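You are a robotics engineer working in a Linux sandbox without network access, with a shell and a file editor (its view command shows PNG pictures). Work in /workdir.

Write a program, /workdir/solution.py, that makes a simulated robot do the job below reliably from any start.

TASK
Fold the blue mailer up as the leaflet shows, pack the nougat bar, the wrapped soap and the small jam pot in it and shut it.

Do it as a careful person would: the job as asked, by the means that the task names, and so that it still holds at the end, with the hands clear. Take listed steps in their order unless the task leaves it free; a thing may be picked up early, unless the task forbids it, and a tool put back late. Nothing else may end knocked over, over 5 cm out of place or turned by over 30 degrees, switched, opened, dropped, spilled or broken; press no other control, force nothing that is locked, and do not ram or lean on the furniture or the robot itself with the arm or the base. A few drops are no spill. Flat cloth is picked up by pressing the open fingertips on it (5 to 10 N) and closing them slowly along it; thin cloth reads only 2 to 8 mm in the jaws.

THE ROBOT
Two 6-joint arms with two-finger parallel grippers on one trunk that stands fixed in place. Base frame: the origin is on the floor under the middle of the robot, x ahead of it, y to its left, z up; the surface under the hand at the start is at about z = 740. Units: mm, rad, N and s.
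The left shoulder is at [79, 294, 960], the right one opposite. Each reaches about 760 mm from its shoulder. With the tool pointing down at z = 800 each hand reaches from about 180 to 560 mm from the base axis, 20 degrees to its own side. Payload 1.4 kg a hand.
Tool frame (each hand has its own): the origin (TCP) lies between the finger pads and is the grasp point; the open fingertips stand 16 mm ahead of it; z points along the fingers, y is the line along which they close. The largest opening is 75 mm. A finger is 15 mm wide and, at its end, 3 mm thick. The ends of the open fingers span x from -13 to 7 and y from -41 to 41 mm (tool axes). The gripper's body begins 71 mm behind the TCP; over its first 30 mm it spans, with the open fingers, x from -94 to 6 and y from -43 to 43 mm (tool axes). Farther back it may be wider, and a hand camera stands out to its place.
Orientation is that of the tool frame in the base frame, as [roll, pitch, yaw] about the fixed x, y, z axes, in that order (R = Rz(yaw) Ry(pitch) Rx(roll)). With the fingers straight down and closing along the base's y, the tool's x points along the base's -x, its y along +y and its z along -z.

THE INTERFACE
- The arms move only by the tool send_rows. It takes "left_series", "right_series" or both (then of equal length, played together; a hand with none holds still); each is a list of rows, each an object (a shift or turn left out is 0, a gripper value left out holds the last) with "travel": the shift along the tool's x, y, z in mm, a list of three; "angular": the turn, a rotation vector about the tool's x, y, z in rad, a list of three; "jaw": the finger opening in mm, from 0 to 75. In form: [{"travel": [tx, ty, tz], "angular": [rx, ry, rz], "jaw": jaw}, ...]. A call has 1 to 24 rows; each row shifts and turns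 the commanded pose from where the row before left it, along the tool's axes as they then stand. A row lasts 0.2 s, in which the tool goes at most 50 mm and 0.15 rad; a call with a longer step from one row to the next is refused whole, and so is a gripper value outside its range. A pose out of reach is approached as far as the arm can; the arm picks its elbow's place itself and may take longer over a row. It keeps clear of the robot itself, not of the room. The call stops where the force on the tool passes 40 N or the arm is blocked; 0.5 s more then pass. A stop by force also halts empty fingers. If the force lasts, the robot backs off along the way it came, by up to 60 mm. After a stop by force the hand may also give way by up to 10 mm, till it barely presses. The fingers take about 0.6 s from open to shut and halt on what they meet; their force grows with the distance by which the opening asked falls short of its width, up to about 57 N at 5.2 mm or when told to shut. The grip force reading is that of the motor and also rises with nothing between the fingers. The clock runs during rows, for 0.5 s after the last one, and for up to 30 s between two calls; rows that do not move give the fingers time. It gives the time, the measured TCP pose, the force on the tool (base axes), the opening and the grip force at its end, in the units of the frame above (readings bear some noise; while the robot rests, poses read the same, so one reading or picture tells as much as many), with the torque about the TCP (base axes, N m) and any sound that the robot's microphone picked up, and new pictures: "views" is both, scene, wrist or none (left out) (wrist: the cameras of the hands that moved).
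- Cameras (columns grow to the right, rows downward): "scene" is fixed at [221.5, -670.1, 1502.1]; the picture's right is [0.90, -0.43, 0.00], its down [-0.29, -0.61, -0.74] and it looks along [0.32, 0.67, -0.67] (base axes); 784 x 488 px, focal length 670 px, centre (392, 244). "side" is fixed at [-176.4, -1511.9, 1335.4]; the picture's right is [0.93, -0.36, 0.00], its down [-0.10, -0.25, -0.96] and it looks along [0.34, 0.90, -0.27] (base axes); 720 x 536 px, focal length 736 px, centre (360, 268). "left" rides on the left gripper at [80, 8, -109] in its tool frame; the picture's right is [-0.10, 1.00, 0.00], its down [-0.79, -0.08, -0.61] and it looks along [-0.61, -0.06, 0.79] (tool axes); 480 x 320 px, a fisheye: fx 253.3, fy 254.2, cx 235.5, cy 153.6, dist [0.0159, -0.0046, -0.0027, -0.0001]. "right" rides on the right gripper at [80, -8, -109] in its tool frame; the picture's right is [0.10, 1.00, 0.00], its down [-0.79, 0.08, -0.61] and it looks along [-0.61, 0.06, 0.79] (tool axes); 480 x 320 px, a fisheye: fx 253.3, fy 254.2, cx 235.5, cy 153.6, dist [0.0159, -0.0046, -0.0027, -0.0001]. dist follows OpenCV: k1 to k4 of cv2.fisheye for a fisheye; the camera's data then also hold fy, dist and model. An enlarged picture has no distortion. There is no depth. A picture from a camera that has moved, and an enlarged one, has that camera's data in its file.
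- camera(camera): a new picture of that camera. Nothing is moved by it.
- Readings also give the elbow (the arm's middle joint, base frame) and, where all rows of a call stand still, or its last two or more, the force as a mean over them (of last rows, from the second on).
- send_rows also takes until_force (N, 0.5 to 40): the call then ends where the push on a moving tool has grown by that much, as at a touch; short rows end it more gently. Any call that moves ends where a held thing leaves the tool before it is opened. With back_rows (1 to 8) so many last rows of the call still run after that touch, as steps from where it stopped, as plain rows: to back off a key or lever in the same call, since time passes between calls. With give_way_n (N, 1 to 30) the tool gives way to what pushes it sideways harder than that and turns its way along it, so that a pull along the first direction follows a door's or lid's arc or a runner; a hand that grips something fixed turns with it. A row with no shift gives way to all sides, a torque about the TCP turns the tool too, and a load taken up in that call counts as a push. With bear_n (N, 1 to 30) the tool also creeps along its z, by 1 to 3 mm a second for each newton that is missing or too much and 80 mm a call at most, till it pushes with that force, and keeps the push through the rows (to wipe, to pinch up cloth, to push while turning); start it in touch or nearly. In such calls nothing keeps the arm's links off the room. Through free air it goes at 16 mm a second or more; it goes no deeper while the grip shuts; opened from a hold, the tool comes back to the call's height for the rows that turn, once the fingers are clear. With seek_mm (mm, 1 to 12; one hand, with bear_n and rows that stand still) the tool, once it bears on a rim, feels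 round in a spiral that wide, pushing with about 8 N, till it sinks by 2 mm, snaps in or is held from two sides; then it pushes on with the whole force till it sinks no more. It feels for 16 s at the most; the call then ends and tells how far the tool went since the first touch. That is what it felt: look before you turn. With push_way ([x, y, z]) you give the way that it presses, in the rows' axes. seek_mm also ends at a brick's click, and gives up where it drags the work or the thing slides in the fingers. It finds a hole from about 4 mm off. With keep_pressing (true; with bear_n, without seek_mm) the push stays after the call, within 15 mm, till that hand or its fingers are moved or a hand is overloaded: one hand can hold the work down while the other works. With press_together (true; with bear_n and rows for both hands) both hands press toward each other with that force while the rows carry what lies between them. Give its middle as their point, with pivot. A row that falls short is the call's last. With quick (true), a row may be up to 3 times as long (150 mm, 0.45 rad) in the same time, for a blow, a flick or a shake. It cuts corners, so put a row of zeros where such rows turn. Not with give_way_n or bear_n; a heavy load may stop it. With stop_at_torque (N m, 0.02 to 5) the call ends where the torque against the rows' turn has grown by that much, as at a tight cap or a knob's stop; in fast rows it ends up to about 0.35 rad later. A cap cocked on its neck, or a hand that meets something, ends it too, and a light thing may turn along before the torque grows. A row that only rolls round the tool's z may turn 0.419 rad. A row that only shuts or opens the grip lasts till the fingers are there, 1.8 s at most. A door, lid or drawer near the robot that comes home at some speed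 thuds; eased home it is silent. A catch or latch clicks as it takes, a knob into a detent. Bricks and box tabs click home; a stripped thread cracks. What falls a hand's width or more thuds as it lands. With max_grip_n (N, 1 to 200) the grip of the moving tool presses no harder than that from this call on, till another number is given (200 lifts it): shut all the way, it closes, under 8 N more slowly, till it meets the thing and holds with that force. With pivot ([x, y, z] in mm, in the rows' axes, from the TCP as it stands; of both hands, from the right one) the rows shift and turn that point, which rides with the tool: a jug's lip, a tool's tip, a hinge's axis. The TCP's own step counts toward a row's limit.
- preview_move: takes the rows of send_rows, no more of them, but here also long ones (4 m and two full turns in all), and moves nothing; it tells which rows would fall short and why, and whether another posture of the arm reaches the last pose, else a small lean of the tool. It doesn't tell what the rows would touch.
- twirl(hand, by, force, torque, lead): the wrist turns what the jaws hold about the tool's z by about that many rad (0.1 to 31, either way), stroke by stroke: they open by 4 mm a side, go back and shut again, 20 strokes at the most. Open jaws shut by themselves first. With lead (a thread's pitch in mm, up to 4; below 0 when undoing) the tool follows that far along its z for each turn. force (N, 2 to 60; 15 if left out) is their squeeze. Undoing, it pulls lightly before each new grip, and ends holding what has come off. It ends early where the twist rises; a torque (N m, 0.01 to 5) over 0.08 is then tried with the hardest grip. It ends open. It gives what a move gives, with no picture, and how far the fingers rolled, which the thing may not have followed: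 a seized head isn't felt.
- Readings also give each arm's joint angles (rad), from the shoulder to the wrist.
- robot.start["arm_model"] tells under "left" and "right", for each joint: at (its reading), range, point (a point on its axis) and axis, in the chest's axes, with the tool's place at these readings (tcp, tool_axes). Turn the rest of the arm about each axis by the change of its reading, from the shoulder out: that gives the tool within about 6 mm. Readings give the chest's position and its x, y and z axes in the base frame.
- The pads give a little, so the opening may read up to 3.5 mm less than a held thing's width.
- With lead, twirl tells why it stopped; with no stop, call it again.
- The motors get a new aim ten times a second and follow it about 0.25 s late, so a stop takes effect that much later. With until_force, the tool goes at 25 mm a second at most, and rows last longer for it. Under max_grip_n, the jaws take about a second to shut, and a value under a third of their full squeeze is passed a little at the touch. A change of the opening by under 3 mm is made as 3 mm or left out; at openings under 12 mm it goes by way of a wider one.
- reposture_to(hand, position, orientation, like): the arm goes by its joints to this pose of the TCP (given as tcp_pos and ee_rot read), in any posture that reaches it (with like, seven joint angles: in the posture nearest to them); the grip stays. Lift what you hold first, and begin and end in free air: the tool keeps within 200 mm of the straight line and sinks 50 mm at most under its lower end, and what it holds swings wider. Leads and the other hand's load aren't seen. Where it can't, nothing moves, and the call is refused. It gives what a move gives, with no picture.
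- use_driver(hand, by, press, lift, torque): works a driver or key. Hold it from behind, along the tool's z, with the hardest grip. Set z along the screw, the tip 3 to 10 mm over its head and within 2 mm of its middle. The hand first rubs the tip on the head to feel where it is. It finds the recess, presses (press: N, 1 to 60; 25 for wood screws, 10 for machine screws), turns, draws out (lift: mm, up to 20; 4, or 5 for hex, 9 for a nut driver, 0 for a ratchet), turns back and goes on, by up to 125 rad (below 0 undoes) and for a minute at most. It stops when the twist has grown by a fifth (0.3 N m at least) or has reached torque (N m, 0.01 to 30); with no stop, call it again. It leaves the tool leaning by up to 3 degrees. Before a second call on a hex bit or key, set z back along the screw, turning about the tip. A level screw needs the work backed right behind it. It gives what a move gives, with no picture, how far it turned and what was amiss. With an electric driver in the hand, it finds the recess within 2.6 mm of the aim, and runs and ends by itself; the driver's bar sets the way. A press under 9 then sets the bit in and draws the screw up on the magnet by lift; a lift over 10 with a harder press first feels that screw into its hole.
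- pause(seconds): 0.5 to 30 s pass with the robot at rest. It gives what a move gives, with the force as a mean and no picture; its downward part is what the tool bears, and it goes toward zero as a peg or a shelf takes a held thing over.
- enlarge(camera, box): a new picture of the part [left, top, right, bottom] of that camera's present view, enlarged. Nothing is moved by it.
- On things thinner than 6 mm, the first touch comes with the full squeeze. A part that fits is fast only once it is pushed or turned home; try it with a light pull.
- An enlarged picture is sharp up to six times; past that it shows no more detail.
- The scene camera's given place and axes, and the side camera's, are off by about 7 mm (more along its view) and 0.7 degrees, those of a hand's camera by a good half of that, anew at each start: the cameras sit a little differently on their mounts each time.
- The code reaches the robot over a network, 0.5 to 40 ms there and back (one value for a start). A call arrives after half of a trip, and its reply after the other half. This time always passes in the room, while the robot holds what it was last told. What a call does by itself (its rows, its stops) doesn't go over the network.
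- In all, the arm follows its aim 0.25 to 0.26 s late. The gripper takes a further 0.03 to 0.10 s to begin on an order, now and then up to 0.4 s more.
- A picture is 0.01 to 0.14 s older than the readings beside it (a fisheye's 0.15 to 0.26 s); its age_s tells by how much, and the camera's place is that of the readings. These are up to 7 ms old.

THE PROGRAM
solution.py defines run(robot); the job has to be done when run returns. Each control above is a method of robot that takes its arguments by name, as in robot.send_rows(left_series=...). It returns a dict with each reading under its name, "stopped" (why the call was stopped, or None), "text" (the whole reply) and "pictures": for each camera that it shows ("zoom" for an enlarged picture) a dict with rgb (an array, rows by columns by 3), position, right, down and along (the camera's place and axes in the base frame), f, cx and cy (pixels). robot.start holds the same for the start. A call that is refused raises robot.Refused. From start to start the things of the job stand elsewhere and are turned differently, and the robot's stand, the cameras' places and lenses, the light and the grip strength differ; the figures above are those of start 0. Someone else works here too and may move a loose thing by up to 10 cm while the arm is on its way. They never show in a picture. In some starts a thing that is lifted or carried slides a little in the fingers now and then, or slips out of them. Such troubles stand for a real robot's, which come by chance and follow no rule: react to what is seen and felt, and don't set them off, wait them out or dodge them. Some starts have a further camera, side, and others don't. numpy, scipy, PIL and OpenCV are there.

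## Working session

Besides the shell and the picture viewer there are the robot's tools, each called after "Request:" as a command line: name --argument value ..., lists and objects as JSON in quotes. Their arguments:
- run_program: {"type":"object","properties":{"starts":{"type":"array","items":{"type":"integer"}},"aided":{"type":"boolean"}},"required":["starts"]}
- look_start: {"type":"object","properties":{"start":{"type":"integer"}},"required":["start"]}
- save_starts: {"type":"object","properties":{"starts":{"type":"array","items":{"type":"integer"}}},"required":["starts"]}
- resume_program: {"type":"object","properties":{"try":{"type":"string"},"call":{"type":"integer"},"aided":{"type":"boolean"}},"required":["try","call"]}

Start 0 reads:
clock: 0.0
left_tcp_pos: [338.8, 202.0, 977.8]
left_ee_rot: [-3.138, 0.0, 3.138]
left_contact_force: [0.2, 1.2, 0.0]
left_wrist_torque: [0.0, 0.01, 0.0]
left_grip_width: 74.9
left_gripper_force: 0.0
left_joint angles: [0.293, 0.248, 0.0, 1.553, 1.337, 1.567, 0.29]
left_elbow: [141.1, 275.0, 1215.9]
right_tcp_pos: [313.1, -112.8, 953.0]
right_ee_rot: [-3.142, -0.005, -3.138]
right_contact_force: [-1.0, -0.8, -0.3]
right_wrist_torque: [0.03, -0.01, 0.01]
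right_grip_width: 74.9
right_gripper_force: 0.0
right_joint angles: [0.56, 0.311, 0.0, 1.573, 1.264, 1.567, 0.557]
right_elbow: [145.2, -245.9, 1211.0]
chest position: [-0.1, -0.1, 960.0]
chest axes: [[1.0, -0.0002, 0.0], [0.0002, 1.0, 0.0], [0.0, 0.0, 1.0]]
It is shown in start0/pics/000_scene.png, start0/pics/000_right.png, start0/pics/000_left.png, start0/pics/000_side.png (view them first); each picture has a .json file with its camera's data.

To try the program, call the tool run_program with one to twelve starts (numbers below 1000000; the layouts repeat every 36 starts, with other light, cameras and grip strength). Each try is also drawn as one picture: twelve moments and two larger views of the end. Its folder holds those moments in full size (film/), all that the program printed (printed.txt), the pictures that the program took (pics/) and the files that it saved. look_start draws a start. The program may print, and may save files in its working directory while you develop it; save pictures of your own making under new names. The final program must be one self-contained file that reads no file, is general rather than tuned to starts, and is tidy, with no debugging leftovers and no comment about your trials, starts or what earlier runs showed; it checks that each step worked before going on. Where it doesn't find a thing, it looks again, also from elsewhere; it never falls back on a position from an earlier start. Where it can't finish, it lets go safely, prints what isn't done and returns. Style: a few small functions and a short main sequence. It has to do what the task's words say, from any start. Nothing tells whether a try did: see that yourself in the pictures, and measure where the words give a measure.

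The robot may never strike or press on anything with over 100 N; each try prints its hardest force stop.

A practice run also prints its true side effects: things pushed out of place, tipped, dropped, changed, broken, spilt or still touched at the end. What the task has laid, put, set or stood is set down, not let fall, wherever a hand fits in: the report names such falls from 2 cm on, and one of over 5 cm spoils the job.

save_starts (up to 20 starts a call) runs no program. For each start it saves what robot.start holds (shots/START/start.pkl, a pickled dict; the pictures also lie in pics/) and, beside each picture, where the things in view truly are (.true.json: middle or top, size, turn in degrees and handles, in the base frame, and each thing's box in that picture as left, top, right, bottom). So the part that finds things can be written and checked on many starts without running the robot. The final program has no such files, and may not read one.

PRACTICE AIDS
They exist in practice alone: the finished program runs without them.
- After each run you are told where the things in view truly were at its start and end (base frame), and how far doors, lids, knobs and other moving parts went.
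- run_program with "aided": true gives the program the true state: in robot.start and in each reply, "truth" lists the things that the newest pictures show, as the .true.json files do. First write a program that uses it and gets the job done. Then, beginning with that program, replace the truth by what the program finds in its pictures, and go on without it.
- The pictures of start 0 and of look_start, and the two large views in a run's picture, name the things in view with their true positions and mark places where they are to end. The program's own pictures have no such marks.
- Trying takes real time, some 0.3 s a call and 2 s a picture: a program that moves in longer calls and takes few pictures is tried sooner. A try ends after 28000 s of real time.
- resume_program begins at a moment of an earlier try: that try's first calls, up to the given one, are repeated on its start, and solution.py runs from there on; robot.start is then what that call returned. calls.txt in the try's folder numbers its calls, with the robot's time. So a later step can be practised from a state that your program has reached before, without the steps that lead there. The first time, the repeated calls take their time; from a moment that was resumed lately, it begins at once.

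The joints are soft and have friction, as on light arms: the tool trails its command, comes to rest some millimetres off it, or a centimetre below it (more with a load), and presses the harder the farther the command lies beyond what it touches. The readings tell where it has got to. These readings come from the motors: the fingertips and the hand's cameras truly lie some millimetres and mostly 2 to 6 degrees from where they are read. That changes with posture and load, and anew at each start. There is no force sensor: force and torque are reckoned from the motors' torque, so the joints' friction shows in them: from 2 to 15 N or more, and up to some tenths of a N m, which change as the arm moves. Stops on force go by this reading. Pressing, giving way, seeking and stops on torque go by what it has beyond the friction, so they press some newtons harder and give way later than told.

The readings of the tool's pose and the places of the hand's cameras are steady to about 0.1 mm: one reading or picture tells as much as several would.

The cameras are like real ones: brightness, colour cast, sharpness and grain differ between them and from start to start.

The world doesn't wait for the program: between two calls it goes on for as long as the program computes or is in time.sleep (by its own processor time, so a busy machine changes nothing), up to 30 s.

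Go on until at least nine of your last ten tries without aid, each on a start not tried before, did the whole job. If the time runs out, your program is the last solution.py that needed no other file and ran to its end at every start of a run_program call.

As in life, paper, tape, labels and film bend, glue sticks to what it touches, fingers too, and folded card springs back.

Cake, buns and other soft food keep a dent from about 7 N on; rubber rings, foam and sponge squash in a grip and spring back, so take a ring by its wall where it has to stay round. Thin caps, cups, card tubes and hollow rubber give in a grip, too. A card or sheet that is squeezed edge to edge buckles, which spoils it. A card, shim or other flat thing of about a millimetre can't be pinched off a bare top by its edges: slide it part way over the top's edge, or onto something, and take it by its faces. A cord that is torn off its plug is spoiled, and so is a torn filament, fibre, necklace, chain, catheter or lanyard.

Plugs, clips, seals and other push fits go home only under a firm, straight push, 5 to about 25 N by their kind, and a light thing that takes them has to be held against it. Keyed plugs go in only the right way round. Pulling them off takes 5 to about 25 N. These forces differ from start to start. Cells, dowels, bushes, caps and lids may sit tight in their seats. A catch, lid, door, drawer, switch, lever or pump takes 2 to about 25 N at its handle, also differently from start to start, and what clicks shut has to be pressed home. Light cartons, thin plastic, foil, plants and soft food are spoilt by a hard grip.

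```bash
cd /workdir; ls -laR . | head -50; for f in start0/pics/*.json; do echo $f; cat $f; echo; done; nproc; free -g
```

```text
.:
total 16
drwxr-xr-x  4 agent agent 4096 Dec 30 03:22 .
drwxr-xr-x 22 root  root  4096 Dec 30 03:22 ..
drwxr-xr-x  2 agent agent 4096 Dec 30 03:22 pics
drwxr-xr-x  3 agent agent 4096 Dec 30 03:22 start0

./pics:
total 8
drwxr-xr-x 2 agent agent 4096 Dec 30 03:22 .
drwxr-xr-x 4 agent agent 4096 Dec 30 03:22 ..

./start0:
total 12
drwxr-xr-x 3 agent agent 4096 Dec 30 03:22 .
drwxr-xr-x 4 agent agent 4096 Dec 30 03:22 ..
drwxr-xr-x 2 agent agent 4096 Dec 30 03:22 pics

./start0/pics:
total 1708
drwxr-xr-x 2 agent agent   4096 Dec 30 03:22 .
drwxr-xr-x 3 agent agent   4096 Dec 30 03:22 ..
-rw-r--r-- 1 agent agent    275 Jan  1  1970 000_left.json
-rw-r--r-- 1 agent agent 226491 Jan  1  1970 000_left.png
-rw-r--r-- 1 agent agent    275 Jan  1  1970 000_right.json
-rw-r--r-- 1 agent agent 252047 Jan  1  1970 000_right.png
-rw-r--r-- 1 agent agent    195 Jan  1  1970 000_scene.json
-rw-r--r-- 1 agent agent 568712 Jan  1  1970 000_scene.png
-rw-r--r-- 1 agent agent    197 Jan  1  1970 000_side.json
-rw-r--r-- 1 agent agent 671497 Jan  1  1970 000_side.png
start0/pics/000_left.json
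{"position": [259.4, 210.1, 1087.2], "right": [0.1015, 0.9948, -0.0025], "down": [0.7866, -0.0787, 0.6123], "along": [0.609, -0.0642, -0.7906], "f": 253.3, "cx": 235.5, "cy": 153.6, "fy": 254.2, "dist": [0.0159, -0.0046, -0.0027, -0.0001], "model": "fisheye", "age_s": 0.194}
start0/pics/000_right.json
{"position": [234.0, -120.2, 1063.1], "right": [-0.1004, 0.9949, 0.0019], "down": [0.7905, 0.0786, 0.6074], "along": [0.6042, 0.0626, -0.7943], "f": 253.3, "cx": 235.5, "cy": 153.6, "fy": 254.2, "dist": [0.0159, -0.0046, -0.0027, -0.0001], "model": "fisheye", "age_s": 0.245}
start0/pics/000_scene.json
{"position": [221.5, -670.1, 1502.1], "right": [0.9034, -0.4289, 0.0], "down": [-0.2874, -0.6053, -0.7423], "along": [0.3184, 0.6706, -0.67], "f": 670.4, "cx": 392.0, "cy": 244.0, "age_s": 0.122}
start0/pics/000_side.json
{"position": [-176.4, -1511.9, 1335.4], "right": [0.9341, -0.3569, 0.0], "down": [-0.0963, -0.2522, -0.9629], "along": [0.3436, 0.8995, -0.27], "f": 736.3, "cx": 360.0, "cy": 268.0, "age_s": 0.124}
2
               total        used        free      shared  buff/cache   available
Mem:               3           0           3           0           0           3
Swap:              0           0           0
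```

View /workdir/start0/pics/000_scene.png

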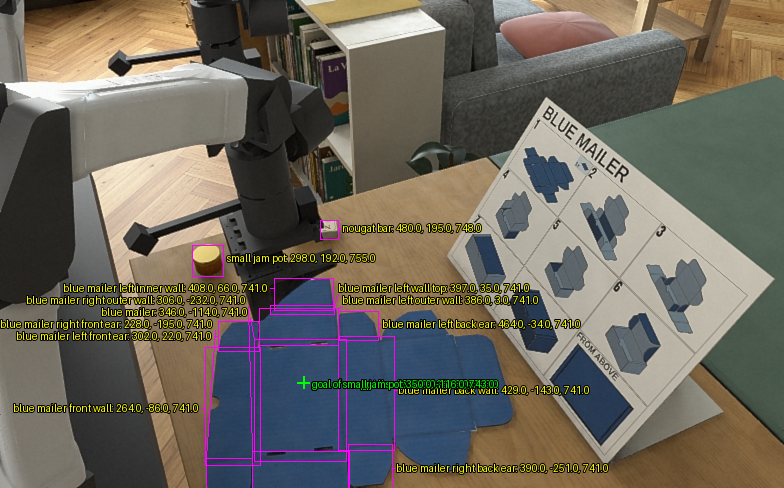

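View /workdir/start0/pics/000_right.png

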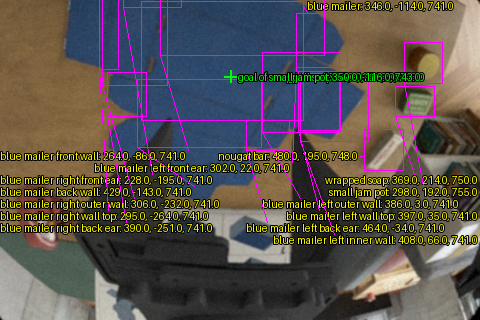

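View /workdir/start0/pics/000_left.png

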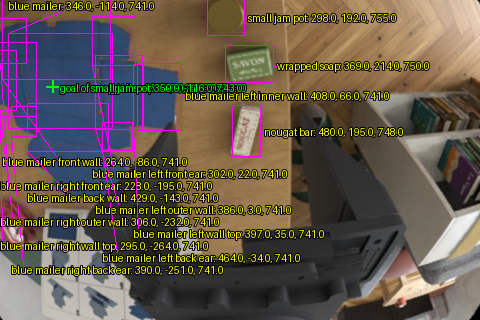

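View /workdir/start0/pics/000_side.png

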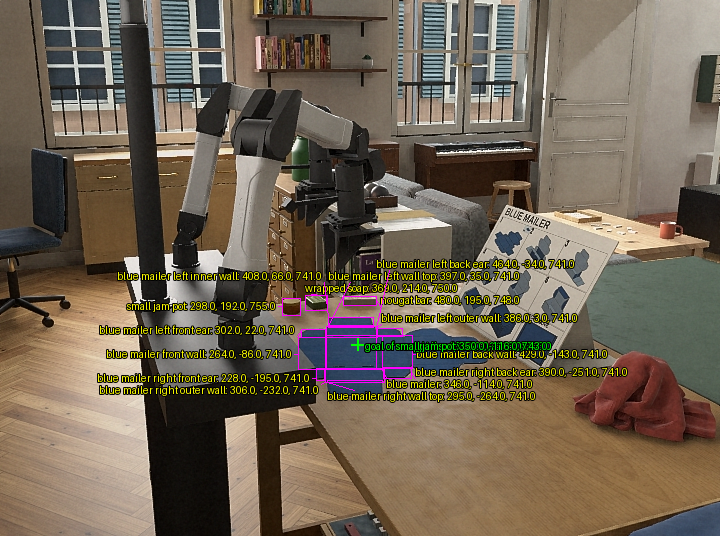

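Request:
save_starts --starts '[0,1,2,3,4,5,6,7,8,9,10,11,12,13,14,15,16,17,18,19]'

```text
shots/0: start.pkl, pics/000_scene.true.json, pics/000_right.true.json, pics/000_left.true.json, pics/000_side.true.json
shots/1: start.pkl, pics/000_scene.true.json, pics/000_right.true.json, pics/000_left.true.json, pics/000_side.true.json
shots/2: start.pkl, pics/000_scene.true.json, pics/000_right.true.json, pics/000_left.true.json, pics/000_side.true.json
shots/3: start.pkl, pics/000_scene.true.json, pics/000_right.true.json, pics/000_left.true.json, pics/000_side.true.json
shots/4: start.pkl, pics/000_scene.true.json, pics/000_right.true.json, pics/000_left.true.json, pics/000_side.true.json
shots/5: start.pkl, pics/000_scene.true.json, pics/000_right.true.json, pics/000_left.true.json, pics/000_side.true.json
shots/6: start.pkl, pics/000_scene.true.json, pics/000_right.true.json, pics/000_left.true.json, pics/000_side.true.json
shots/7: start.pkl, pics/000_scene.true.json, pics/000_right.true.json, pics/000_left.true.json, pics/000_side.true.json
shots/8: start.pkl, pics/000_scene.true.json, pics/000_right.true.json, pics/000_left.true.json, pics/000_side.true.json
shots/9: start.pkl, pics/000_scene.true.json, pics/000_right.true.json, pics/000_left.true.json, pics/000_side.true.json
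shots/10: start.pkl, pics/000_scene.true.json, pics/000_right.true.json, pics/000_left.true.json, pics/000_side.true.json
shots/11: start.pkl, pics/000_scene.true.json, pics/000_right.true.json, pics/000_left.true.json, pics/000_side.true.json
shots/12: start.pkl, pics/000_scene.true.json, pics/000_right.true.json, pics/000_left.true.json, pics/000_side.true.json
shots/13: start.pkl, pics/000_scene.true.json, pics/000_right.true.json, pics/000_left.true.json, pics/000_side.true.json
shots/14: start.pkl, pics/000_scene.true.json, pics/000_right.true.json, pics/000_left.true.json, pics/000_side.true.json
shots/15: start.pkl, pics/000_scene.true.json, pics/000_right.true.json, pics/000_left.true.json, pics/000_side.true.json
shots/16: start.pkl, pics/000_scene.true.json, pics/000_right.true.json, pics/000_left.true.json, pics/000_side.true.json
shots/17: start.pkl, pics/000_scene.true.json, pics/000_right.true.json, pics/000_left.true.json, pics/000_side.true.json
shots/18: start.pkl, pics/000_scene.true.json, pics/000_right.true.json, pics/000_left.true.json, pics/000_side.true.json
shots/19: start.pkl, pics/000_scene.true.json, pics/000_right.true.json, pics/000_left.true.json, pics/000_side.true.json
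```

Request:
save_starts --starts '[20,21,22,23,24,25,26,27,28,29,30,31,32,33,34,35]'

```text
shots/20: start.pkl, pics/000_scene.true.json, pics/000_right.true.json, pics/000_left.true.json, pics/000_side.true.json
shots/21: start.pkl, pics/000_scene.true.json, pics/000_right.true.json, pics/000_left.true.json, pics/000_side.true.json
shots/22: start.pkl, pics/000_scene.true.json, pics/000_right.true.json, pics/000_left.true.json, pics/000_side.true.json
shots/23: start.pkl, pics/000_scene.true.json, pics/000_right.true.json, pics/000_left.true.json, pics/000_side.true.json
shots/24: start.pkl, pics/000_scene.true.json, pics/000_right.true.json, pics/000_left.true.json, pics/000_side.true.json
shots/25: start.pkl, pics/000_scene.true.json, pics/000_right.true.json, pics/000_left.true.json, pics/000_side.true.json
shots/26: start.pkl, pics/000_scene.true.json, pics/000_right.true.json, pics/000_left.true.json, pics/000_side.true.json
shots/27: start.pkl, pics/000_scene.true.json, pics/000_right.true.json, pics/000_left.true.json, pics/000_side.true.json
shots/28: start.pkl, pics/000_scene.true.json, pics/000_right.true.json, pics/000_left.true.json, pics/000_side.true.json
shots/29: start.pkl, pics/000_scene.true.json, pics/000_right.true.json, pics/000_left.true.json, pics/000_side.true.json
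shots/30: start.pkl, pics/000_scene.true.json, pics/000_right.true.json, pics/000_left.true.json, pics/000_side.true.json
shots/31: start.pkl, pics/000_scene.true.json, pics/000_right.true.json, pics/000_left.true.json, pics/000_side.true.json
shots/32: start.pkl, pics/000_scene.true.json, pics/000_right.true.json, pics/000_left.true.json, pics/000_side.true.json
shots/33: start.pkl, pics/000_scene.true.json, pics/000_right.true.json, pics/000_left.true.json, pics/000_side.true.json
shots/34: start.pkl, pics/000_scene.true.json, pics/000_right.true.json, pics/000_left.true.json, pics/000_side.true.json
shots/35: start.pkl, pics/000_scene.true.json, pics/000_right.true.json, pics/000_left.true.json, pics/000_side.true.json
```

```bash
cd /workdir; ls shots/0 shots/0/pics; cat shots/0/pics/000_scene.true.json; echo; cat shots/0/pics/000_left.true.json; python3 -c "
import pickle
d=pickle.load(open('shots/0/start.pkl','rb'))
for k,v in d.items():
    if k=='pictures':
        for c,p in v.items(): print(c,{a:(b if a!='rgb' else b.shape) for a,b in p.items()})
    else: print(k,':',v)
"
```

```text
shots/0:
pics
start.pkl

shots/0/pics:
000_left.json
000_left.png
000_left.true.json
000_right.json
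000_right.png
000_right.true.json
000_scene.json
000_scene.png
000_scene.true.json
000_side.json
000_side.png
000_side.true.json
{"time_s": 0.0, "things": [{"name": "blue mailer", "centre": [346.0, -114.0, 741.0], "size": [186.0, 113.0, 3.0], "yaw": -109.0, "tilt": 0, "foot_top_z": [740.0, 743.0], "box": [254, 339, 346, 461]}, {"name": "nougat bar", "centre": [480.0, 195.0, 748.0], "size": [85.0, 30.0, 17.0], "yaw": 162.0, "tilt": 0, "foot_top_z": [740.0, 757.0], "box": [320, 220, 338, 239]}, {"name": "blue mailer inside", "top": [350.0, -116.0, 743.0], "size": [142.0, 86.0], "yaw": -109.0}, {"name": "wrapped soap", "centre": [369.0, 214.0, 750.0], "size": [58.0, 40.0, 20.0], "yaw": 94.0, "tilt": 0, "foot_top_z": [740.0, 760.0]}, {"name": "small jam pot", "centre": [298.0, 192.0, 755.0], "size": [45.0, 45.0, 30.0], "yaw": 128.0, "tilt": 0, "foot_top_z": [740.0, 770.0], "box": [192, 245, 223, 276]}, {"name": "blue mailer front wall", "centre": [264.0, -86.0, 741.0], "moves": "turns", "axis": [0.33, 0.95, 0.0], "pivot": [293.0, -96.0, 741.0], "now": 0.0, "shut_open": [90.0, 0.0], "box": [205, 347, 260, 465]}, {"name": "blue mailer left front ear", "centre": [302.0, 22.0, 741.0], "handles": [[312.0, 39.0, 741.0]], "moves": "turns", "axis": [0.95, -0.33, 0.0], "pivot": [292.0, -1.0, 741.0], "now": -0.0, "shut_open": [90.0, 0.0], "box": [218, 321, 259, 351]}, {"name": "blue mailer right front ear", "centre": [228.0, -195.0, 741.0], "handles": [[225.0, -215.0, 741.0]], "moves": "turns", "axis": [-0.95, 0.33, 0.0], "pivot": [234.0, -171.0, 741.0], "now": -0.0, "shut_open": [90.0, 0.0], "box": [206, 458, 252, 488]}, {"name": "blue mailer back wall", "centre": [429.0, -143.0, 741.0], "moves": "turns", "axis": [-0.33, -0.95, 0.0], "pivot": [400.0, -133.0, 741.0], "now": -0.0, "shut_open":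 [90.0, 0.0], "box": [338, 336, 394, 450]}, {"name": "blue mailer left outer wall", "centre": [386.0, 3.0, 741.0], "moves": "turns", "axis": [0.95, -0.33, 0.0], "pivot": [376.0, -26.0, 741.0], "now": -0.0, "shut_open": [90.0, 0.0], "box": [259, 308, 338, 345]}, {"name": "blue mailer right outer wall", "centre": [306.0, -232.0, 741.0], "moves": "turns", "axis": [-0.95, 0.33, 0.0], "pivot": [316.0, -203.0, 741.0], "now": -0.0, "shut_open": [90.0, 0.0], "box": [252, 451, 349, 488]}, {"name": "blue mailer left wall top", "centre": [397.0, 35.0, 741.0], "moves": "turns", "axis": [0.95, -0.33, 0.0], "pivot": [396.0, 31.0, 741.0], "now": 0.0, "shut_open": [90.0, 0.0], "box": [270, 305, 334, 314]}, {"name": "blue mailer right wall top", "centre": [295.0, -264.0, 741.0], "moves": "turns", "axis": [-0.95, 0.33, 0.0], "pivot": [296.0, -260.0, 741.0], "now": 0.0, "shut_open": [90.0, 0.0]}, {"name": "blue mailer left back ear", "centre": [464.0, -34.0, 741.0], "handles": [[467.0, -14.0, 741.0]], "moves": "turns", "axis": [0.95, -0.33, 0.0], "pivot": [458.0, -58.0, 741.0], "now": 0.0, "shut_open": [90.0, 0.0], "box": [338, 311, 378, 340]}, {"name": "blue mailer right back ear", "centre": [390.0, -251.0, 741.0], "handles": [[380.0, -268.0, 741.0]], "moves": "turns", "axis": [-0.95, 0.33, 0.0], "pivot": [400.0, -228.0, 741.0], "now": 0.0, "shut_open": [90.0, 0.0], "box": [348, 444, 392, 488]}, {"name": "blue mailer left inner wall", "centre": [408.0, 66.0, 741.0], "handles": [[415.0, 87.0, 741.0]], "moves": "turns", "axis": [0.95, -0.33, 0.0], "pivot": [398.0, 38.0, 741.0], "now": 0.0, "shut_open": [90.0, 0.0], "box": [274, 278, 333, 310]}]}
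{"time_s": 0.0, "things": [{"name": "blue mailer", "centre": [346.0, -114.0, 741.0], "size": [186.0, 113.0, 3.0], "yaw": -109.0, "tilt": 0, "foot_top_z": [740.0, 743.0], "box": [8, 33, 112, 128]}, {"name": "nougat bar", "centre": [480.0, 195.0, 748.0], "size": [85.0, 30.0, 17.0], "yaw": 162.0, "tilt": 0, "foot_top_z": [740.0, 757.0], "box": [232, 105, 260, 156]}, {"name": "blue mailer inside", "top": [350.0, -116.0, 743.0], "size": [142.0, 86.0], "yaw": -109.0}, {"name": "wrapped soap", "centre": [369.0, 214.0, 750.0], "size": [58.0, 40.0, 20.0], "yaw": 94.0, "tilt": 0, "foot_top_z": [740.0, 760.0], "box": [225, 45, 273, 82]}, {"name": "small jam pot", "centre": [298.0, 192.0, 755.0], "size": [45.0, 45.0, 30.0], "yaw": 128.0, "tilt": 0, "foot_top_z": [740.0, 770.0], "box": [207, -2, 244, 35]}, {"name": "blue mailer front wall", "centre": [264.0, -86.0, 741.0], "moves": "turns", "axis": [0.33, 0.95, 0.0], "pivot": [293.0, -96.0, 741.0], "now": 0.0, "shut_open": [90.0, 0.0], "box": [2, -6, 110, 79]}, {"name": "blue mailer left front ear", "centre": [302.0, 22.0, 741.0], "handles": [[312.0, 39.0, 741.0]], "moves": "turns", "axis": [0.95, -0.33, 0.0], "pivot": [292.0, -1.0, 741.0], "now": -0.0, "shut_open": [90.0, 0.0], "box": [92, 16, 135, 65]}, {"name": "blue mailer right front ear", "centre": [228.0, -195.0, 741.0], "handles": [[225.0, -215.0, 741.0]], "moves": "turns", "axis": [-0.95, 0.33, 0.0], "pivot": [234.0, -171.0, 741.0], "now": -0.0, "shut_open": [90.0, 0.0], "box": [-9, 18, 26, 63]}, {"name": "blue mailer back wall", "centre": [429.0, -143.0, 741.0], "moves": "turns", "axis": [-0.33, -0.95, 0.0], "pivot": [400.0, -133.0, 741.0], "now": -0.0, "shut_open": [90.0, 0.0], "box": [27, 103, 108, 151]}, {"name": "blue mailer left outer wall", "centre": [386.0, 3.0, 741.0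], "moves": "turns", "axis": [0.95, -0.33, 0.0], "pivot": [376.0, -26.0, 741.0], "now": -0.0, "shut_open": [90.0, 0.0], "box": [95, 55, 142, 129]}, {"name": "blue mailer right outer wall", "centre": [306.0, -232.0, 741.0], "moves": "turns", "axis": [-0.95, 0.33, 0.0], "pivot": [316.0, -203.0, 741.0], "now": -0.0, "shut_open": [90.0, 0.0], "box": [-12, 42, 36, 116]}, {"name": "blue mailer left wall top", "centre": [397.0, 35.0, 741.0], "moves": "turns", "axis": [0.95, -0.33, 0.0], "pivot": [396.0, 31.0, 741.0], "now": 0.0, "shut_open": [90.0, 0.0], "box": [133, 64, 143, 127]}, {"name": "blue mailer right wall top", "centre": [295.0, -264.0, 741.0], "moves": "turns", "axis": [-0.95, 0.33, 0.0], "pivot": [296.0, -260.0, 741.0], "now": 0.0, "shut_open": [90.0, 0.0], "box": [-12, 50, 16, 110]}, {"name": "blue mailer left back ear", "centre": [464.0, -34.0, 741.0], "handles": [[467.0, -14.0, 741.0]], "moves": "turns", "axis": [0.95, -0.33, 0.0], "pivot": [458.0, -58.0, 741.0], "now": 0.0, "shut_open": [90.0, 0.0], "box": [102, 122, 132, 150]}, {"name": "blue mailer right back ear", "centre": [390.0, -251.0, 741.0], "handles": [[380.0, -268.0, 741.0]], "moves": "turns", "axis": [-0.95, 0.33, 0.0], "pivot": [400.0, -228.0, 741.0], "now": 0.0, "shut_open": [90.0, 0.0], "box": [11, 106, 36, 136]}, {"name": "blue mailer left inner wall", "centre": [408.0, 66.0, 741.0], "handles": [[415.0, 87.0, 741.0]], "moves": "turns", "axis": [0.95, -0.33, 0.0], "pivot": [398.0, 38.0, 741.0], "now": 0.0, "shut_open": [90.0, 0.0], "box": [137, 63, 181, 130]}]}stopped : None
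text : clock: 0.0
left_tcp_pos: [338.8, 202.0, 977.8]
left_ee_rot: [-3.138, 0.0, 3.138]
left_contact_force: [0.2, 1.2, 0.0]
left_wrist_torque: [0.0, 0.01, 0.0]
left_grip_width: 74.9
left_gripper_force: 0.0
left_joint angles: [0.293, 0.248, 0.0, 1.553, 1.337, 1.567, 0.29]
left_elbow: [141.1, 275.0, 1215.9]
right_tcp_pos: [313.1, -112.8, 953.0]
right_ee_rot: [-3.142, -0.005, -3.138]
right_contact_force: [-1.0, -0.8, -0.3]
right_wrist_torque: [0.03, -0.01, 0.01]
right_grip_width: 74.9
right_gripper_force: 0.0
right_joint angles: [0.56, 0.311, 0.0, 1.573, 1.264, 1.567, 0.557]
right_elbow: [145.2, -245.9, 1211.0]
chest position: [-0.1, -0.1, 960.0]
chest axes: [[1.0, -0.0002, 0.0], [0.0002, 1.0, 0.0], [0.0, 0.0, 1.0]]
clock : 0.0
left_tcp_pos : [338.8, 202.0, 977.8]
left_ee_rot : [-3.138, 0.0, 3.138]
left_contact_force : [0.2, 1.2, 0.0]
left_wrist_torque : [0.0, 0.01, 0.0]
left_grip_width : 74.9
left_gripper_force : 0.0
left_joint angles : [0.293, 0.248, 0.0, 1.553, 1.337, 1.567, 0.29]
left_elbow : [141.1, 275.0, 1215.9]
right_tcp_pos : [313.1, -112.8, 953.0]
right_ee_rot : [-3.142, -0.005, -3.138]
right_contact_force : [-1.0, -0.8, -0.3]
right_wrist_torque : [0.03, -0.01, 0.01]
right_grip_width : 74.9
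right_gripper_force : 0.0
right_joint angles : [0.56, 0.311, 0.0, 1.573, 1.264, 1.567, 0.557]
right_elbow : [145.2, -245.9, 1211.0]
chest position : [-0.1, -0.1, 960.0]
chest axes : [[1.0, -0.0002, 0.0], [0.0002, 1.0, 0.0], [0.0, 0.0, 1.0]]
scene {'position': array([ 221.5, -670.1, 1502.1]), 'right': array([ 0.9034, -0.4289,  0.    ]), 'down': array([-0.2874, -0.6053, -0.7423]), 'along': array([ 0.3184,  0.6706, -0.67  ]), 'f': 670.4, 'cx': 392.0, 'cy': 244.0, 'age_s': 0.122, 'rgb': (488, 784, 3)}
right {'position': array([ 234. , -120.2, 1063.1]), 'right': array([-0.1004,  0.9949,  0.0019]), 'down': array([0.7905, 0.0786, 0.6074]), 'along': array([ 0.6042,  0.0626, -0.7943]), 'f': 253.3, 'cx': 235.5, 'cy': 153.6, 'fy': 254.2, 'dist': array([ 0.0159, -0.0046, -0.0027, -0.0001]), 'model': 'fisheye', 'age_s': 0.245, 'rgb': (320, 480, 3)}
left {'position': array([ 259.4,  210.1, 1087.2]), 'right': array([ 0.1015,  0.9948, -0.0025]), 'down': array([ 0.7866, -0.0787,  0.6123]), 'along': array([ 0.609 , -0.0642, -0.7906]), 'f': 253.3, 'cx': 235.5, 'cy': 153.6, 'fy': 254.2, 'dist': array([ 0.0159, -0.0046, -0.0027, -0.0001]), 'model': 'fisheye', 'age_s': 0.194, 'rgb': (320, 480, 3)}
side {'position': array([ -176.4, -1511.9,  1335.4]), 'right': array([ 0.9341, -0.3569,  0.    ]), 'down': array([-0.0963, -0.2522, -0.9629]), 'along': array([ 0.3436,  0.8995, -0.27  ]), 'f': 736.3, 'cx': 360.0, 'cy': 268.0, 'age_s': 0.124, 'rgb': (536, 720, 3)}
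arm_model : {'left': {'at': [0.29304, 0.24853, 0.0, 1.55404, 1.3371, 1.56713, 0.28972], 'range': [[-2.58309, 3.01942], [-1.53589, 2.05949], [0.0, 0.0], [0.03491, 3.05433], [-1.53589, 1.53589], [0.03491, 3.10669], [-2.05949, 2.05949]], 'point': [[60.0, 300.0, -40.9], [79.1, 294.2, 0.0], [79.1, 294.2, 0.0], [141.3, 275.4, 255.9], [382.8, 202.6, 258.0], [420.8, 191.2, 184.0], [383.0, 202.4, 148.7]], 'axis': [[0.0, 0.0, -1.0], [0.2888, 0.9574, 0.0], [0.0, 0.0, 0.0], [0.2888, 0.9574, 0.0], [0.2888, 0.9574, 0.0], [0.9574, -0.2888, 0.0018], [-0.0007, 0.004, 1.0]], 'slides': [False, False, False, False, False, False, False], 'tcp': [339.1, 202.1, 17.6], 'tool_axes': [[-1.0, 0.0032, -0.0007], [0.0032, 1.0, -0.004], [0.0007, -0.004, -1.0]]}, 'right': {'at': [0.5606, 0.31084, 0.0, 1.57237, 1.26292, 1.568, 0.55711], 'range': [[-2.58309, 3.01942], [-1.53589, 2.05949], [0.0, 0.0], [0.03491, 3.05433], [-1.53589, 1.53589], [0.03491, 3.10669], [-2.05949, 2.05949]], 'point': [[60.0, -300.0, -40.9], [76.9, -289.3, 0.0], [76.9, -289.3, 0.0], [145.3, -246.4, 251.3], [358.4, -112.6, 233.1], [391.6, -91.8, 158.9], [357.9, -112.8, 123.8]], 'axis': [[0.0, 0.0, 1.0], [-0.5317, 0.8469, 0.0], [0.0, 0.0, 0.0], [-0.5317, 0.8469, 0.0], [-0.5317, 0.8469, 0.0], [-0.8469, -0.5317, 0.0047], [-0.0055, -0.0001, -1.0]], 'slides': [False, False, False, False, False, False, False], 'tcp': [313.2, -113.0, -6.9], 'tool_axes': [[-1.0, -0.0035, 0.0055], [-0.0035, 1.0, -0.0001], [-0.0055, -0.0001, -1.0]]}}
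```

View /workdir/shots/0/pics/000_scene.png

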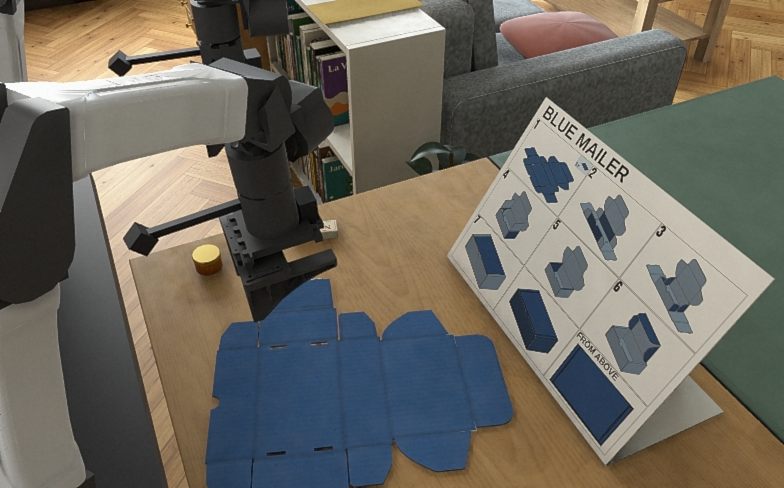

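```bash
cd /workdir; mkdir -p tmp; cat > tmp/mont.py <<'E'
import cv2, numpy as np, json, pickle, os
for k in range(3):
    ims=[]
    for s in range(k*12,k*12+12):
        im=cv2.imread(f'shots/{s}/pics/000_scene.png'); 
        im=cv2.resize(im,(523,325),interpolation=cv2.INTER_AREA)
        cv2.putText(im,str(s),(5,25),0,0.9,(0,255,255),2); ims.append(im)
    cv2.imwrite(f'tmp/m{k}.png',np.vstack([np.hstack(ims[i:i+3]) for i in range(0,12,3)]))
for s in range(36):
    T={}
    for c in ['scene','left','right','side']:
        f=f'shots/{s}/pics/000_{c}.true.json'
        if os.path.exists(f):
            for t in json.load(open(f))['things']: T[t['name']]=t
    d=pickle.load(open(f'shots/{s}/start.pkl','rb'))
    def g(n):
        t=T.get(n)
        return (t['centre'],t['size'],t['yaw']) if t else None
    print(s,list(d['pictures']), g('blue mailer'),'|',g('nougat bar'),g('wrapped soap'),g('small jam pot'), [n for n in T if 'mailer' not in n and n not in ('nougat bar','wrapped soap','small jam pot')])
E
python3 tmp/mont.py
```

```text
0 ['scene', 'right', 'left', 'side'] ([346.0, -114.0, 741.0], [186.0, 113.0, 3.0], -109.0) | ([480.0, 195.0, 748.0], [85.0, 30.0, 17.0], 162.0) ([369.0, 214.0, 750.0], [58.0, 40.0, 20.0], 94.0) ([298.0, 192.0, 755.0], [45.0, 45.0, 30.0], 128.0) []
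1 ['scene', 'right', 'left', 'side'] ([357.0, -116.0, 741.0], [186.0, 113.0, 3.0], -90.0) | ([606.0, 113.0, 748.0], [85.0, 30.0, 17.0], 103.0) ([484.0, 109.0, 750.0], [58.0, 40.0, 20.0], -23.0) ([332.0, 160.0, 755.0], [45.0, 45.0, 30.0], -97.0) []
2 ['scene', 'right', 'left', 'side'] ([333.0, -110.0, 741.0], [186.0, 113.0, 3.0], -89.0) | ([518.0, 203.0, 748.0], [85.0, 30.0, 17.0], -71.0) ([417.0, 172.0, 750.0], [58.0, 40.0, 20.0], 162.0) ([238.0, 189.0, 755.0], [45.0, 45.0, 30.0], 41.0) []
3 ['scene', 'right', 'left', 'side'] ([326.0, -225.0, 741.0], [186.0, 113.0, 3.0], -81.0) | ([386.0, 136.0, 748.0], [85.0, 30.0, 17.0], 98.0) ([327.0, 90.0, 750.0], [58.0, 40.0, 20.0], 95.0) ([241.0, 167.0, 755.0], [45.0, 45.0, 30.0], -102.0) []
4 ['scene', 'right', 'left', 'side'] ([441.0, -288.0, 741.0], [186.0, 113.0, 3.0], -115.0) | ([515.0, 36.0, 748.0], [85.0, 30.0, 17.0], 166.0) ([416.0, -19.0, 750.0], [58.0, 40.0, 20.0], 17.0) ([340.0, 20.0, 755.0], [45.0, 45.0, 30.0], 104.0) []
5 ['scene', 'right', 'left', 'side'] ([448.0, -145.0, 741.0], [186.0, 113.0, 3.0], -76.0) | ([642.0, 175.0, 748.0], [85.0, 30.0, 17.0], -28.0) ([467.0, 172.0, 750.0], [58.0, 40.0, 20.0], 91.0) ([606.0, 101.0, 755.0], [45.0, 45.0, 30.0], 90.0) []
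6 ['scene', 'right', 'left', 'side'] ([442.0, -148.0, 741.0], [186.0, 113.0, 3.0], -97.0) | ([647.0, 109.0, 748.0], [85.0, 30.0, 17.0], 25.0) ([545.0, 145.0, 750.0], [58.0, 40.0, 20.0], 156.0) ([462.0, 127.0, 755.0], [45.0, 45.0, 30.0], -52.0) []
7 ['scene', 'right', 'left', 'side'] ([463.0, -234.0, 741.0], [186.0, 113.0, 3.0], -98.0) | ([375.0, 46.0, 748.0], [85.0, 30.0, 17.0], 15.0) ([508.0, 44.0, 750.0], [58.0, 40.0, 20.0], -66.0) ([357.0, 123.0, 755.0], [45.0, 45.0, 30.0], -169.0) []
8 ['scene', 'right', 'left', 'side'] ([456.0, -181.0, 741.0], [186.0, 113.0, 3.0], -95.0) | ([486.0, 140.0, 748.0], [85.0, 30.0, 17.0], 116.0) ([684.0, 50.0, 750.0], [58.0, 40.0, 20.0], 136.0) ([680.0, 146.0, 755.0], [45.0, 45.0, 30.0], -144.0) []
9 ['scene', 'right', 'left', 'side'] ([318.0, -105.0, 741.0], [186.0, 113.0, 3.0], -128.0) | ([407.0, 189.0, 748.0], [85.0, 30.0, 17.0], -56.0) ([219.0, 210.0, 750.0], [58.0, 40.0, 20.0], 26.0) ([326.0, 184.0, 755.0], [45.0, 45.0, 30.0], -81.0) []
10 ['scene', 'right', 'left', 'side'] ([474.0, -308.0, 741.0], [186.0, 113.0, 3.0], -117.0) | ([711.0, -30.0, 748.0], [85.0, 30.0, 17.0], 100.0) ([497.0, 14.0, 750.0], [58.0, 40.0, 20.0], 66.0) ([417.0, -14.0, 755.0], [45.0, 45.0, 30.0], -51.0) []
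11 ['scene', 'right', 'left', 'side'] ([442.0, -174.0, 741.0], [186.0, 113.0, 3.0], -101.0) | ([494.0, 120.0, 748.0], [85.0, 30.0, 17.0], 67.0) ([675.0, 66.0, 750.0], [58.0, 40.0, 20.0], 96.0) ([560.0, 26.0, 755.0], [45.0, 45.0, 30.0], -177.0) []
12 ['scene', 'right', 'left', 'side'] ([382.0, -133.0, 741.0], [186.0, 113.0, 3.0], -85.0) | ([709.0, 197.0, 748.0], [85.0, 30.0, 17.0], -157.0) ([549.0, 117.0, 750.0], [58.0, 40.0, 20.0], 129.0) ([385.0, 209.0, 755.0], [45.0, 45.0, 30.0], 110.0) []
13 ['scene', 'right', 'left', 'side'] ([434.0, -195.0, 741.0], [186.0, 113.0, 3.0], -101.0) | ([609.0, 118.0, 748.0], [85.0, 30.0, 17.0], 167.0) ([506.0, 79.0, 750.0], [58.0, 40.0, 20.0], -102.0) ([393.0, 58.0, 755.0], [45.0, 45.0, 30.0], 103.0) []
14 ['scene', 'right', 'left', 'side'] ([340.0, -13.0, 741.0], [186.0, 113.0, 3.0], -85.0) | ([656.0, 179.0, 748.0], [85.0, 30.0, 17.0], 156.0) ([426.0, 208.0, 750.0], [58.0, 40.0, 20.0], -96.0) ([552.0, 200.0, 755.0], [45.0, 45.0, 30.0], -74.0) []
15 ['scene', 'right', 'left', 'side'] ([395.0, -182.0, 741.0], [186.0, 113.0, 3.0], -105.0) | ([430.0, 151.0, 748.0], [85.0, 30.0, 17.0], -146.0) ([596.0, 156.0, 750.0], [58.0, 40.0, 20.0], 19.0) ([519.0, 116.0, 755.0], [45.0, 45.0, 30.0], -74.0) []
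16 ['scene', 'right', 'left', 'side'] ([425.0, -99.0, 741.0], [186.0, 113.0, 3.0], -119.0) | ([448.0, 190.0, 748.0], [85.0, 30.0, 17.0], 6.0) ([566.0, 181.0, 750.0], [58.0, 40.0, 20.0], -170.0) ([300.0, 142.0, 755.0], [45.0, 45.0, 30.0], -18.0) []
17 ['scene', 'right', 'left', 'side'] ([449.0, -270.0, 741.0], [186.0, 113.0, 3.0], -117.0) | ([525.0, 37.0, 748.0], [85.0, 30.0, 17.0], 130.0) ([680.0, -16.0, 750.0], [58.0, 40.0, 20.0], 54.0) ([420.0, 53.0, 755.0], [45.0, 45.0, 30.0], 148.0) []
18 ['scene', 'right', 'left', 'side'] ([336.0, -187.0, 741.0], [186.0, 113.0, 3.0], -70.0) | ([547.0, 151.0, 748.0], [85.0, 30.0, 17.0], 19.0) ([360.0, 107.0, 750.0], [58.0, 40.0, 20.0], 169.0) ([275.0, 160.0, 755.0], [45.0, 45.0, 30.0], -59.0) []
19 ['scene', 'right', 'left', 'side'] ([381.0, -303.0, 741.0], [186.0, 113.0, 3.0], -71.0) | ([452.0, -13.0, 748.0], [85.0, 30.0, 17.0], -91.0) ([354.0, 19.0, 750.0], [58.0, 40.0, 20.0], -147.0) ([553.0, 20.0, 755.0], [45.0, 45.0, 30.0], 0.0) []
20 ['scene', 'right', 'left', 'side'] ([453.0, -168.0, 741.0], [186.0, 113.0, 3.0], -74.0) | ([361.0, 110.0, 748.0], [85.0, 30.0, 17.0], 152.0) ([556.0, 84.0, 750.0], [58.0, 40.0, 20.0], -143.0) ([401.0, 185.0, 755.0], [45.0, 45.0, 30.0], -101.0) []
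21 ['scene', 'right', 'left', 'side'] ([482.0, -168.0, 741.0], [186.0, 113.0, 3.0], -59.0) | ([624.0, 104.0, 748.0], [85.0, 30.0, 17.0], 9.0) ([482.0, 64.0, 750.0], [58.0, 40.0, 20.0], -88.0) ([396.0, 137.0, 755.0], [45.0, 45.0, 30.0], -25.0) []
22 ['scene', 'right', 'left', 'side'] ([390.0, -164.0, 741.0], [186.0, 113.0, 3.0], -57.0) | ([546.0, 125.0, 748.0], [85.0, 30.0, 17.0], 122.0) ([418.0, 125.0, 750.0], [58.0, 40.0, 20.0], 22.0) ([300.0, 171.0, 755.0], [45.0, 45.0, 30.0], -115.0) []
23 ['scene', 'right', 'left', 'side'] ([476.0, -27.0, 741.0], [186.0, 113.0, 3.0], -123.0) | ([618.0, 273.0, 748.0], [85.0, 30.0, 17.0], -73.0) ([621.0, 179.0, 750.0], [58.0, 40.0, 20.0], 69.0) ([426.0, 239.0, 755.0], [45.0, 45.0, 30.0], 30.0) []
24 ['scene', 'right', 'left', 'side'] ([468.0, -321.0, 741.0], [186.0, 113.0, 3.0], -71.0) | ([713.0, 8.0, 748.0], [85.0, 30.0, 17.0], 112.0) ([512.0, 6.0, 750.0], [58.0, 40.0, 20.0], 34.0) ([486.0, 124.0, 755.0], [45.0, 45.0, 30.0], 117.0) []
25 ['scene', 'right', 'left', 'side'] ([378.0, -53.0, 741.0], [186.0, 113.0, 3.0], -72.0) | ([436.0, 246.0, 748.0], [85.0, 30.0, 17.0], -145.0) ([343.0, 228.0, 750.0], [58.0, 40.0, 20.0], -178.0) ([263.0, 235.0, 755.0], [45.0, 45.0, 30.0], 93.0) []
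26 ['scene', 'right', 'left', 'side'] ([363.0, -165.0, 741.0], [186.0, 113.0, 3.0], -90.0) | ([685.0, 118.0, 748.0], [85.0, 30.0, 17.0], 179.0) ([355.0, 151.0, 750.0], [58.0, 40.0, 20.0], -17.0) ([492.0, 150.0, 755.0], [45.0, 45.0, 30.0], -62.0) []
27 ['scene', 'right', 'left', 'side'] ([424.0, -146.0, 741.0], [186.0, 113.0, 3.0], -40.0) | ([572.0, 187.0, 748.0], [85.0, 30.0, 17.0], 148.0) ([340.0, 123.0, 750.0], [58.0, 40.0, 20.0], 9.0) ([447.0, 122.0, 755.0], [45.0, 45.0, 30.0], -174.0) []
28 ['scene', 'right', 'left', 'side'] ([446.0, -189.0, 741.0], [186.0, 113.0, 3.0], -73.0) | ([519.0, 48.0, 748.0], [85.0, 30.0, 17.0], -75.0) ([701.0, 28.0, 750.0], [58.0, 40.0, 20.0], -56.0) ([445.0, 53.0, 755.0], [45.0, 45.0, 30.0], -178.0) []
29 ['scene', 'right', 'left', 'side'] ([480.0, -230.0, 741.0], [186.0, 113.0, 3.0], -83.0) | ([700.0, 3.0, 748.0], [85.0, 30.0, 17.0], -179.0) ([390.0, 33.0, 750.0], [58.0, 40.0, 20.0], -30.0) ([517.0, 113.0, 755.0], [45.0, 45.0, 30.0], 152.0) []
30 ['scene', 'right', 'left', 'side'] ([416.0, -180.0, 741.0], [186.0, 113.0, 3.0], -72.0) | ([581.0, 104.0, 748.0], [85.0, 30.0, 17.0], -57.0) ([493.0, 86.0, 750.0], [58.0, 40.0, 20.0], -165.0) ([389.0, 103.0, 755.0], [45.0, 45.0, 30.0], 106.0) []
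31 ['scene', 'right', 'left', 'side'] ([470.0, -162.0, 741.0], [186.0, 113.0, 3.0], -65.0) | ([624.0, 239.0, 748.0], [85.0, 30.0, 17.0], 172.0) ([580.0, 126.0, 750.0], [58.0, 40.0, 20.0], -58.0) ([476.0, 186.0, 755.0], [45.0, 45.0, 30.0], 5.0) []
32 ['scene', 'right', 'left', 'side'] ([352.0, -162.0, 741.0], [186.0, 113.0, 3.0], -102.0) | ([567.0, 146.0, 748.0], [85.0, 30.0, 17.0], -50.0) ([366.0, 173.0, 750.0], [58.0, 40.0, 20.0], -132.0) ([274.0, 244.0, 755.0], [45.0, 45.0, 30.0], 48.0) []
33 ['scene', 'right', 'left', 'side'] ([352.0, -233.0, 741.0], [186.0, 113.0, 3.0], -112.0) | ([465.0, 32.0, 748.0], [85.0, 30.0, 17.0], 20.0) ([586.0, 8.0, 750.0], [58.0, 40.0, 20.0], 45.0) ([321.0, 22.0, 755.0], [45.0, 45.0, 30.0], 31.0) []
34 ['scene', 'right', 'left', 'side'] ([350.0, -266.0, 741.0], [186.0, 113.0, 3.0], -77.0) | ([335.0, 14.0, 748.0], [85.0, 30.0, 17.0], 176.0) ([580.0, 0.0, 750.0], [58.0, 40.0, 20.0], 98.0) ([492.0, 96.0, 755.0], [45.0, 45.0, 30.0], -47.0) []
35 ['scene', 'right', 'left', 'side'] ([425.0, -181.0, 741.0], [186.0, 113.0, 3.0], -101.0) | ([761.0, 147.0, 748.0], [85.0, 30.0, 17.0], -63.0) ([453.0, 91.0, 750.0], [58.0, 40.0, 20.0], -162.0) ([591.0, 83.0, 755.0], [45.0, 45.0, 30.0], -2.0) []
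```

View /workdir/tmp/m0.png

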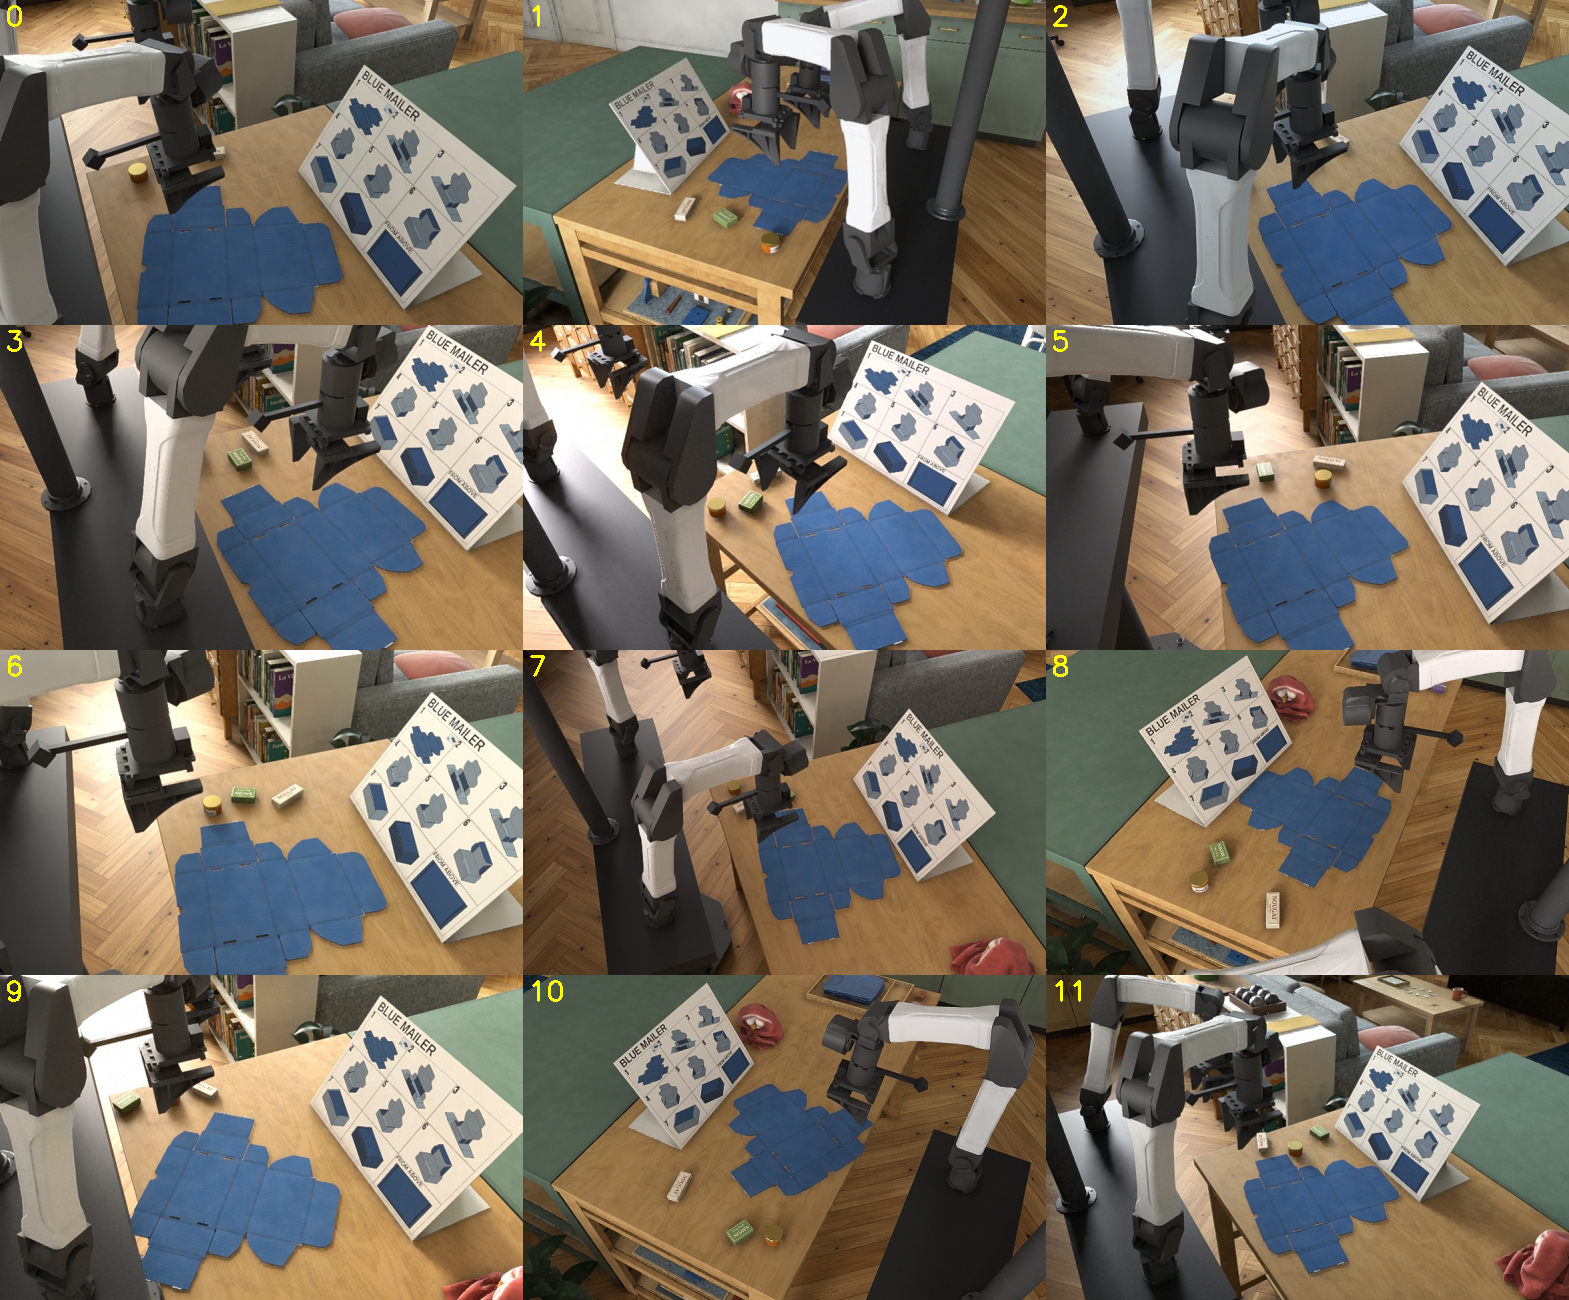

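```bash
cd /workdir; cat > solution.py <<'E'
import numpy as np, cv2
def run(robot):
    print([m for m in dir(robot) if not m.startswith('_')])
    for t in robot.start.get('truth',[]): print(t)
    boxes=[[440,80,784,470],[500,110,640,230],[550,160,690,290],[620,220,770,360],[470,160,570,260],[520,210,630,320],[580,280,700,400],[445,210,545,310],[490,270,590,370],[540,320,660,460],[565,150,600,180]]
    for i,b in enumerate(boxes):
        r=robot.enlarge(camera='scene',box=b)
        p=r['pictures']['zoom']; print(p['rgb'].shape,p['f'],p['cx'],p['cy'])
        cv2.imwrite(f'z{i}.png',p['rgb'][...,::-1])
    print(r['text'])
E
```

```text
(no output)
```

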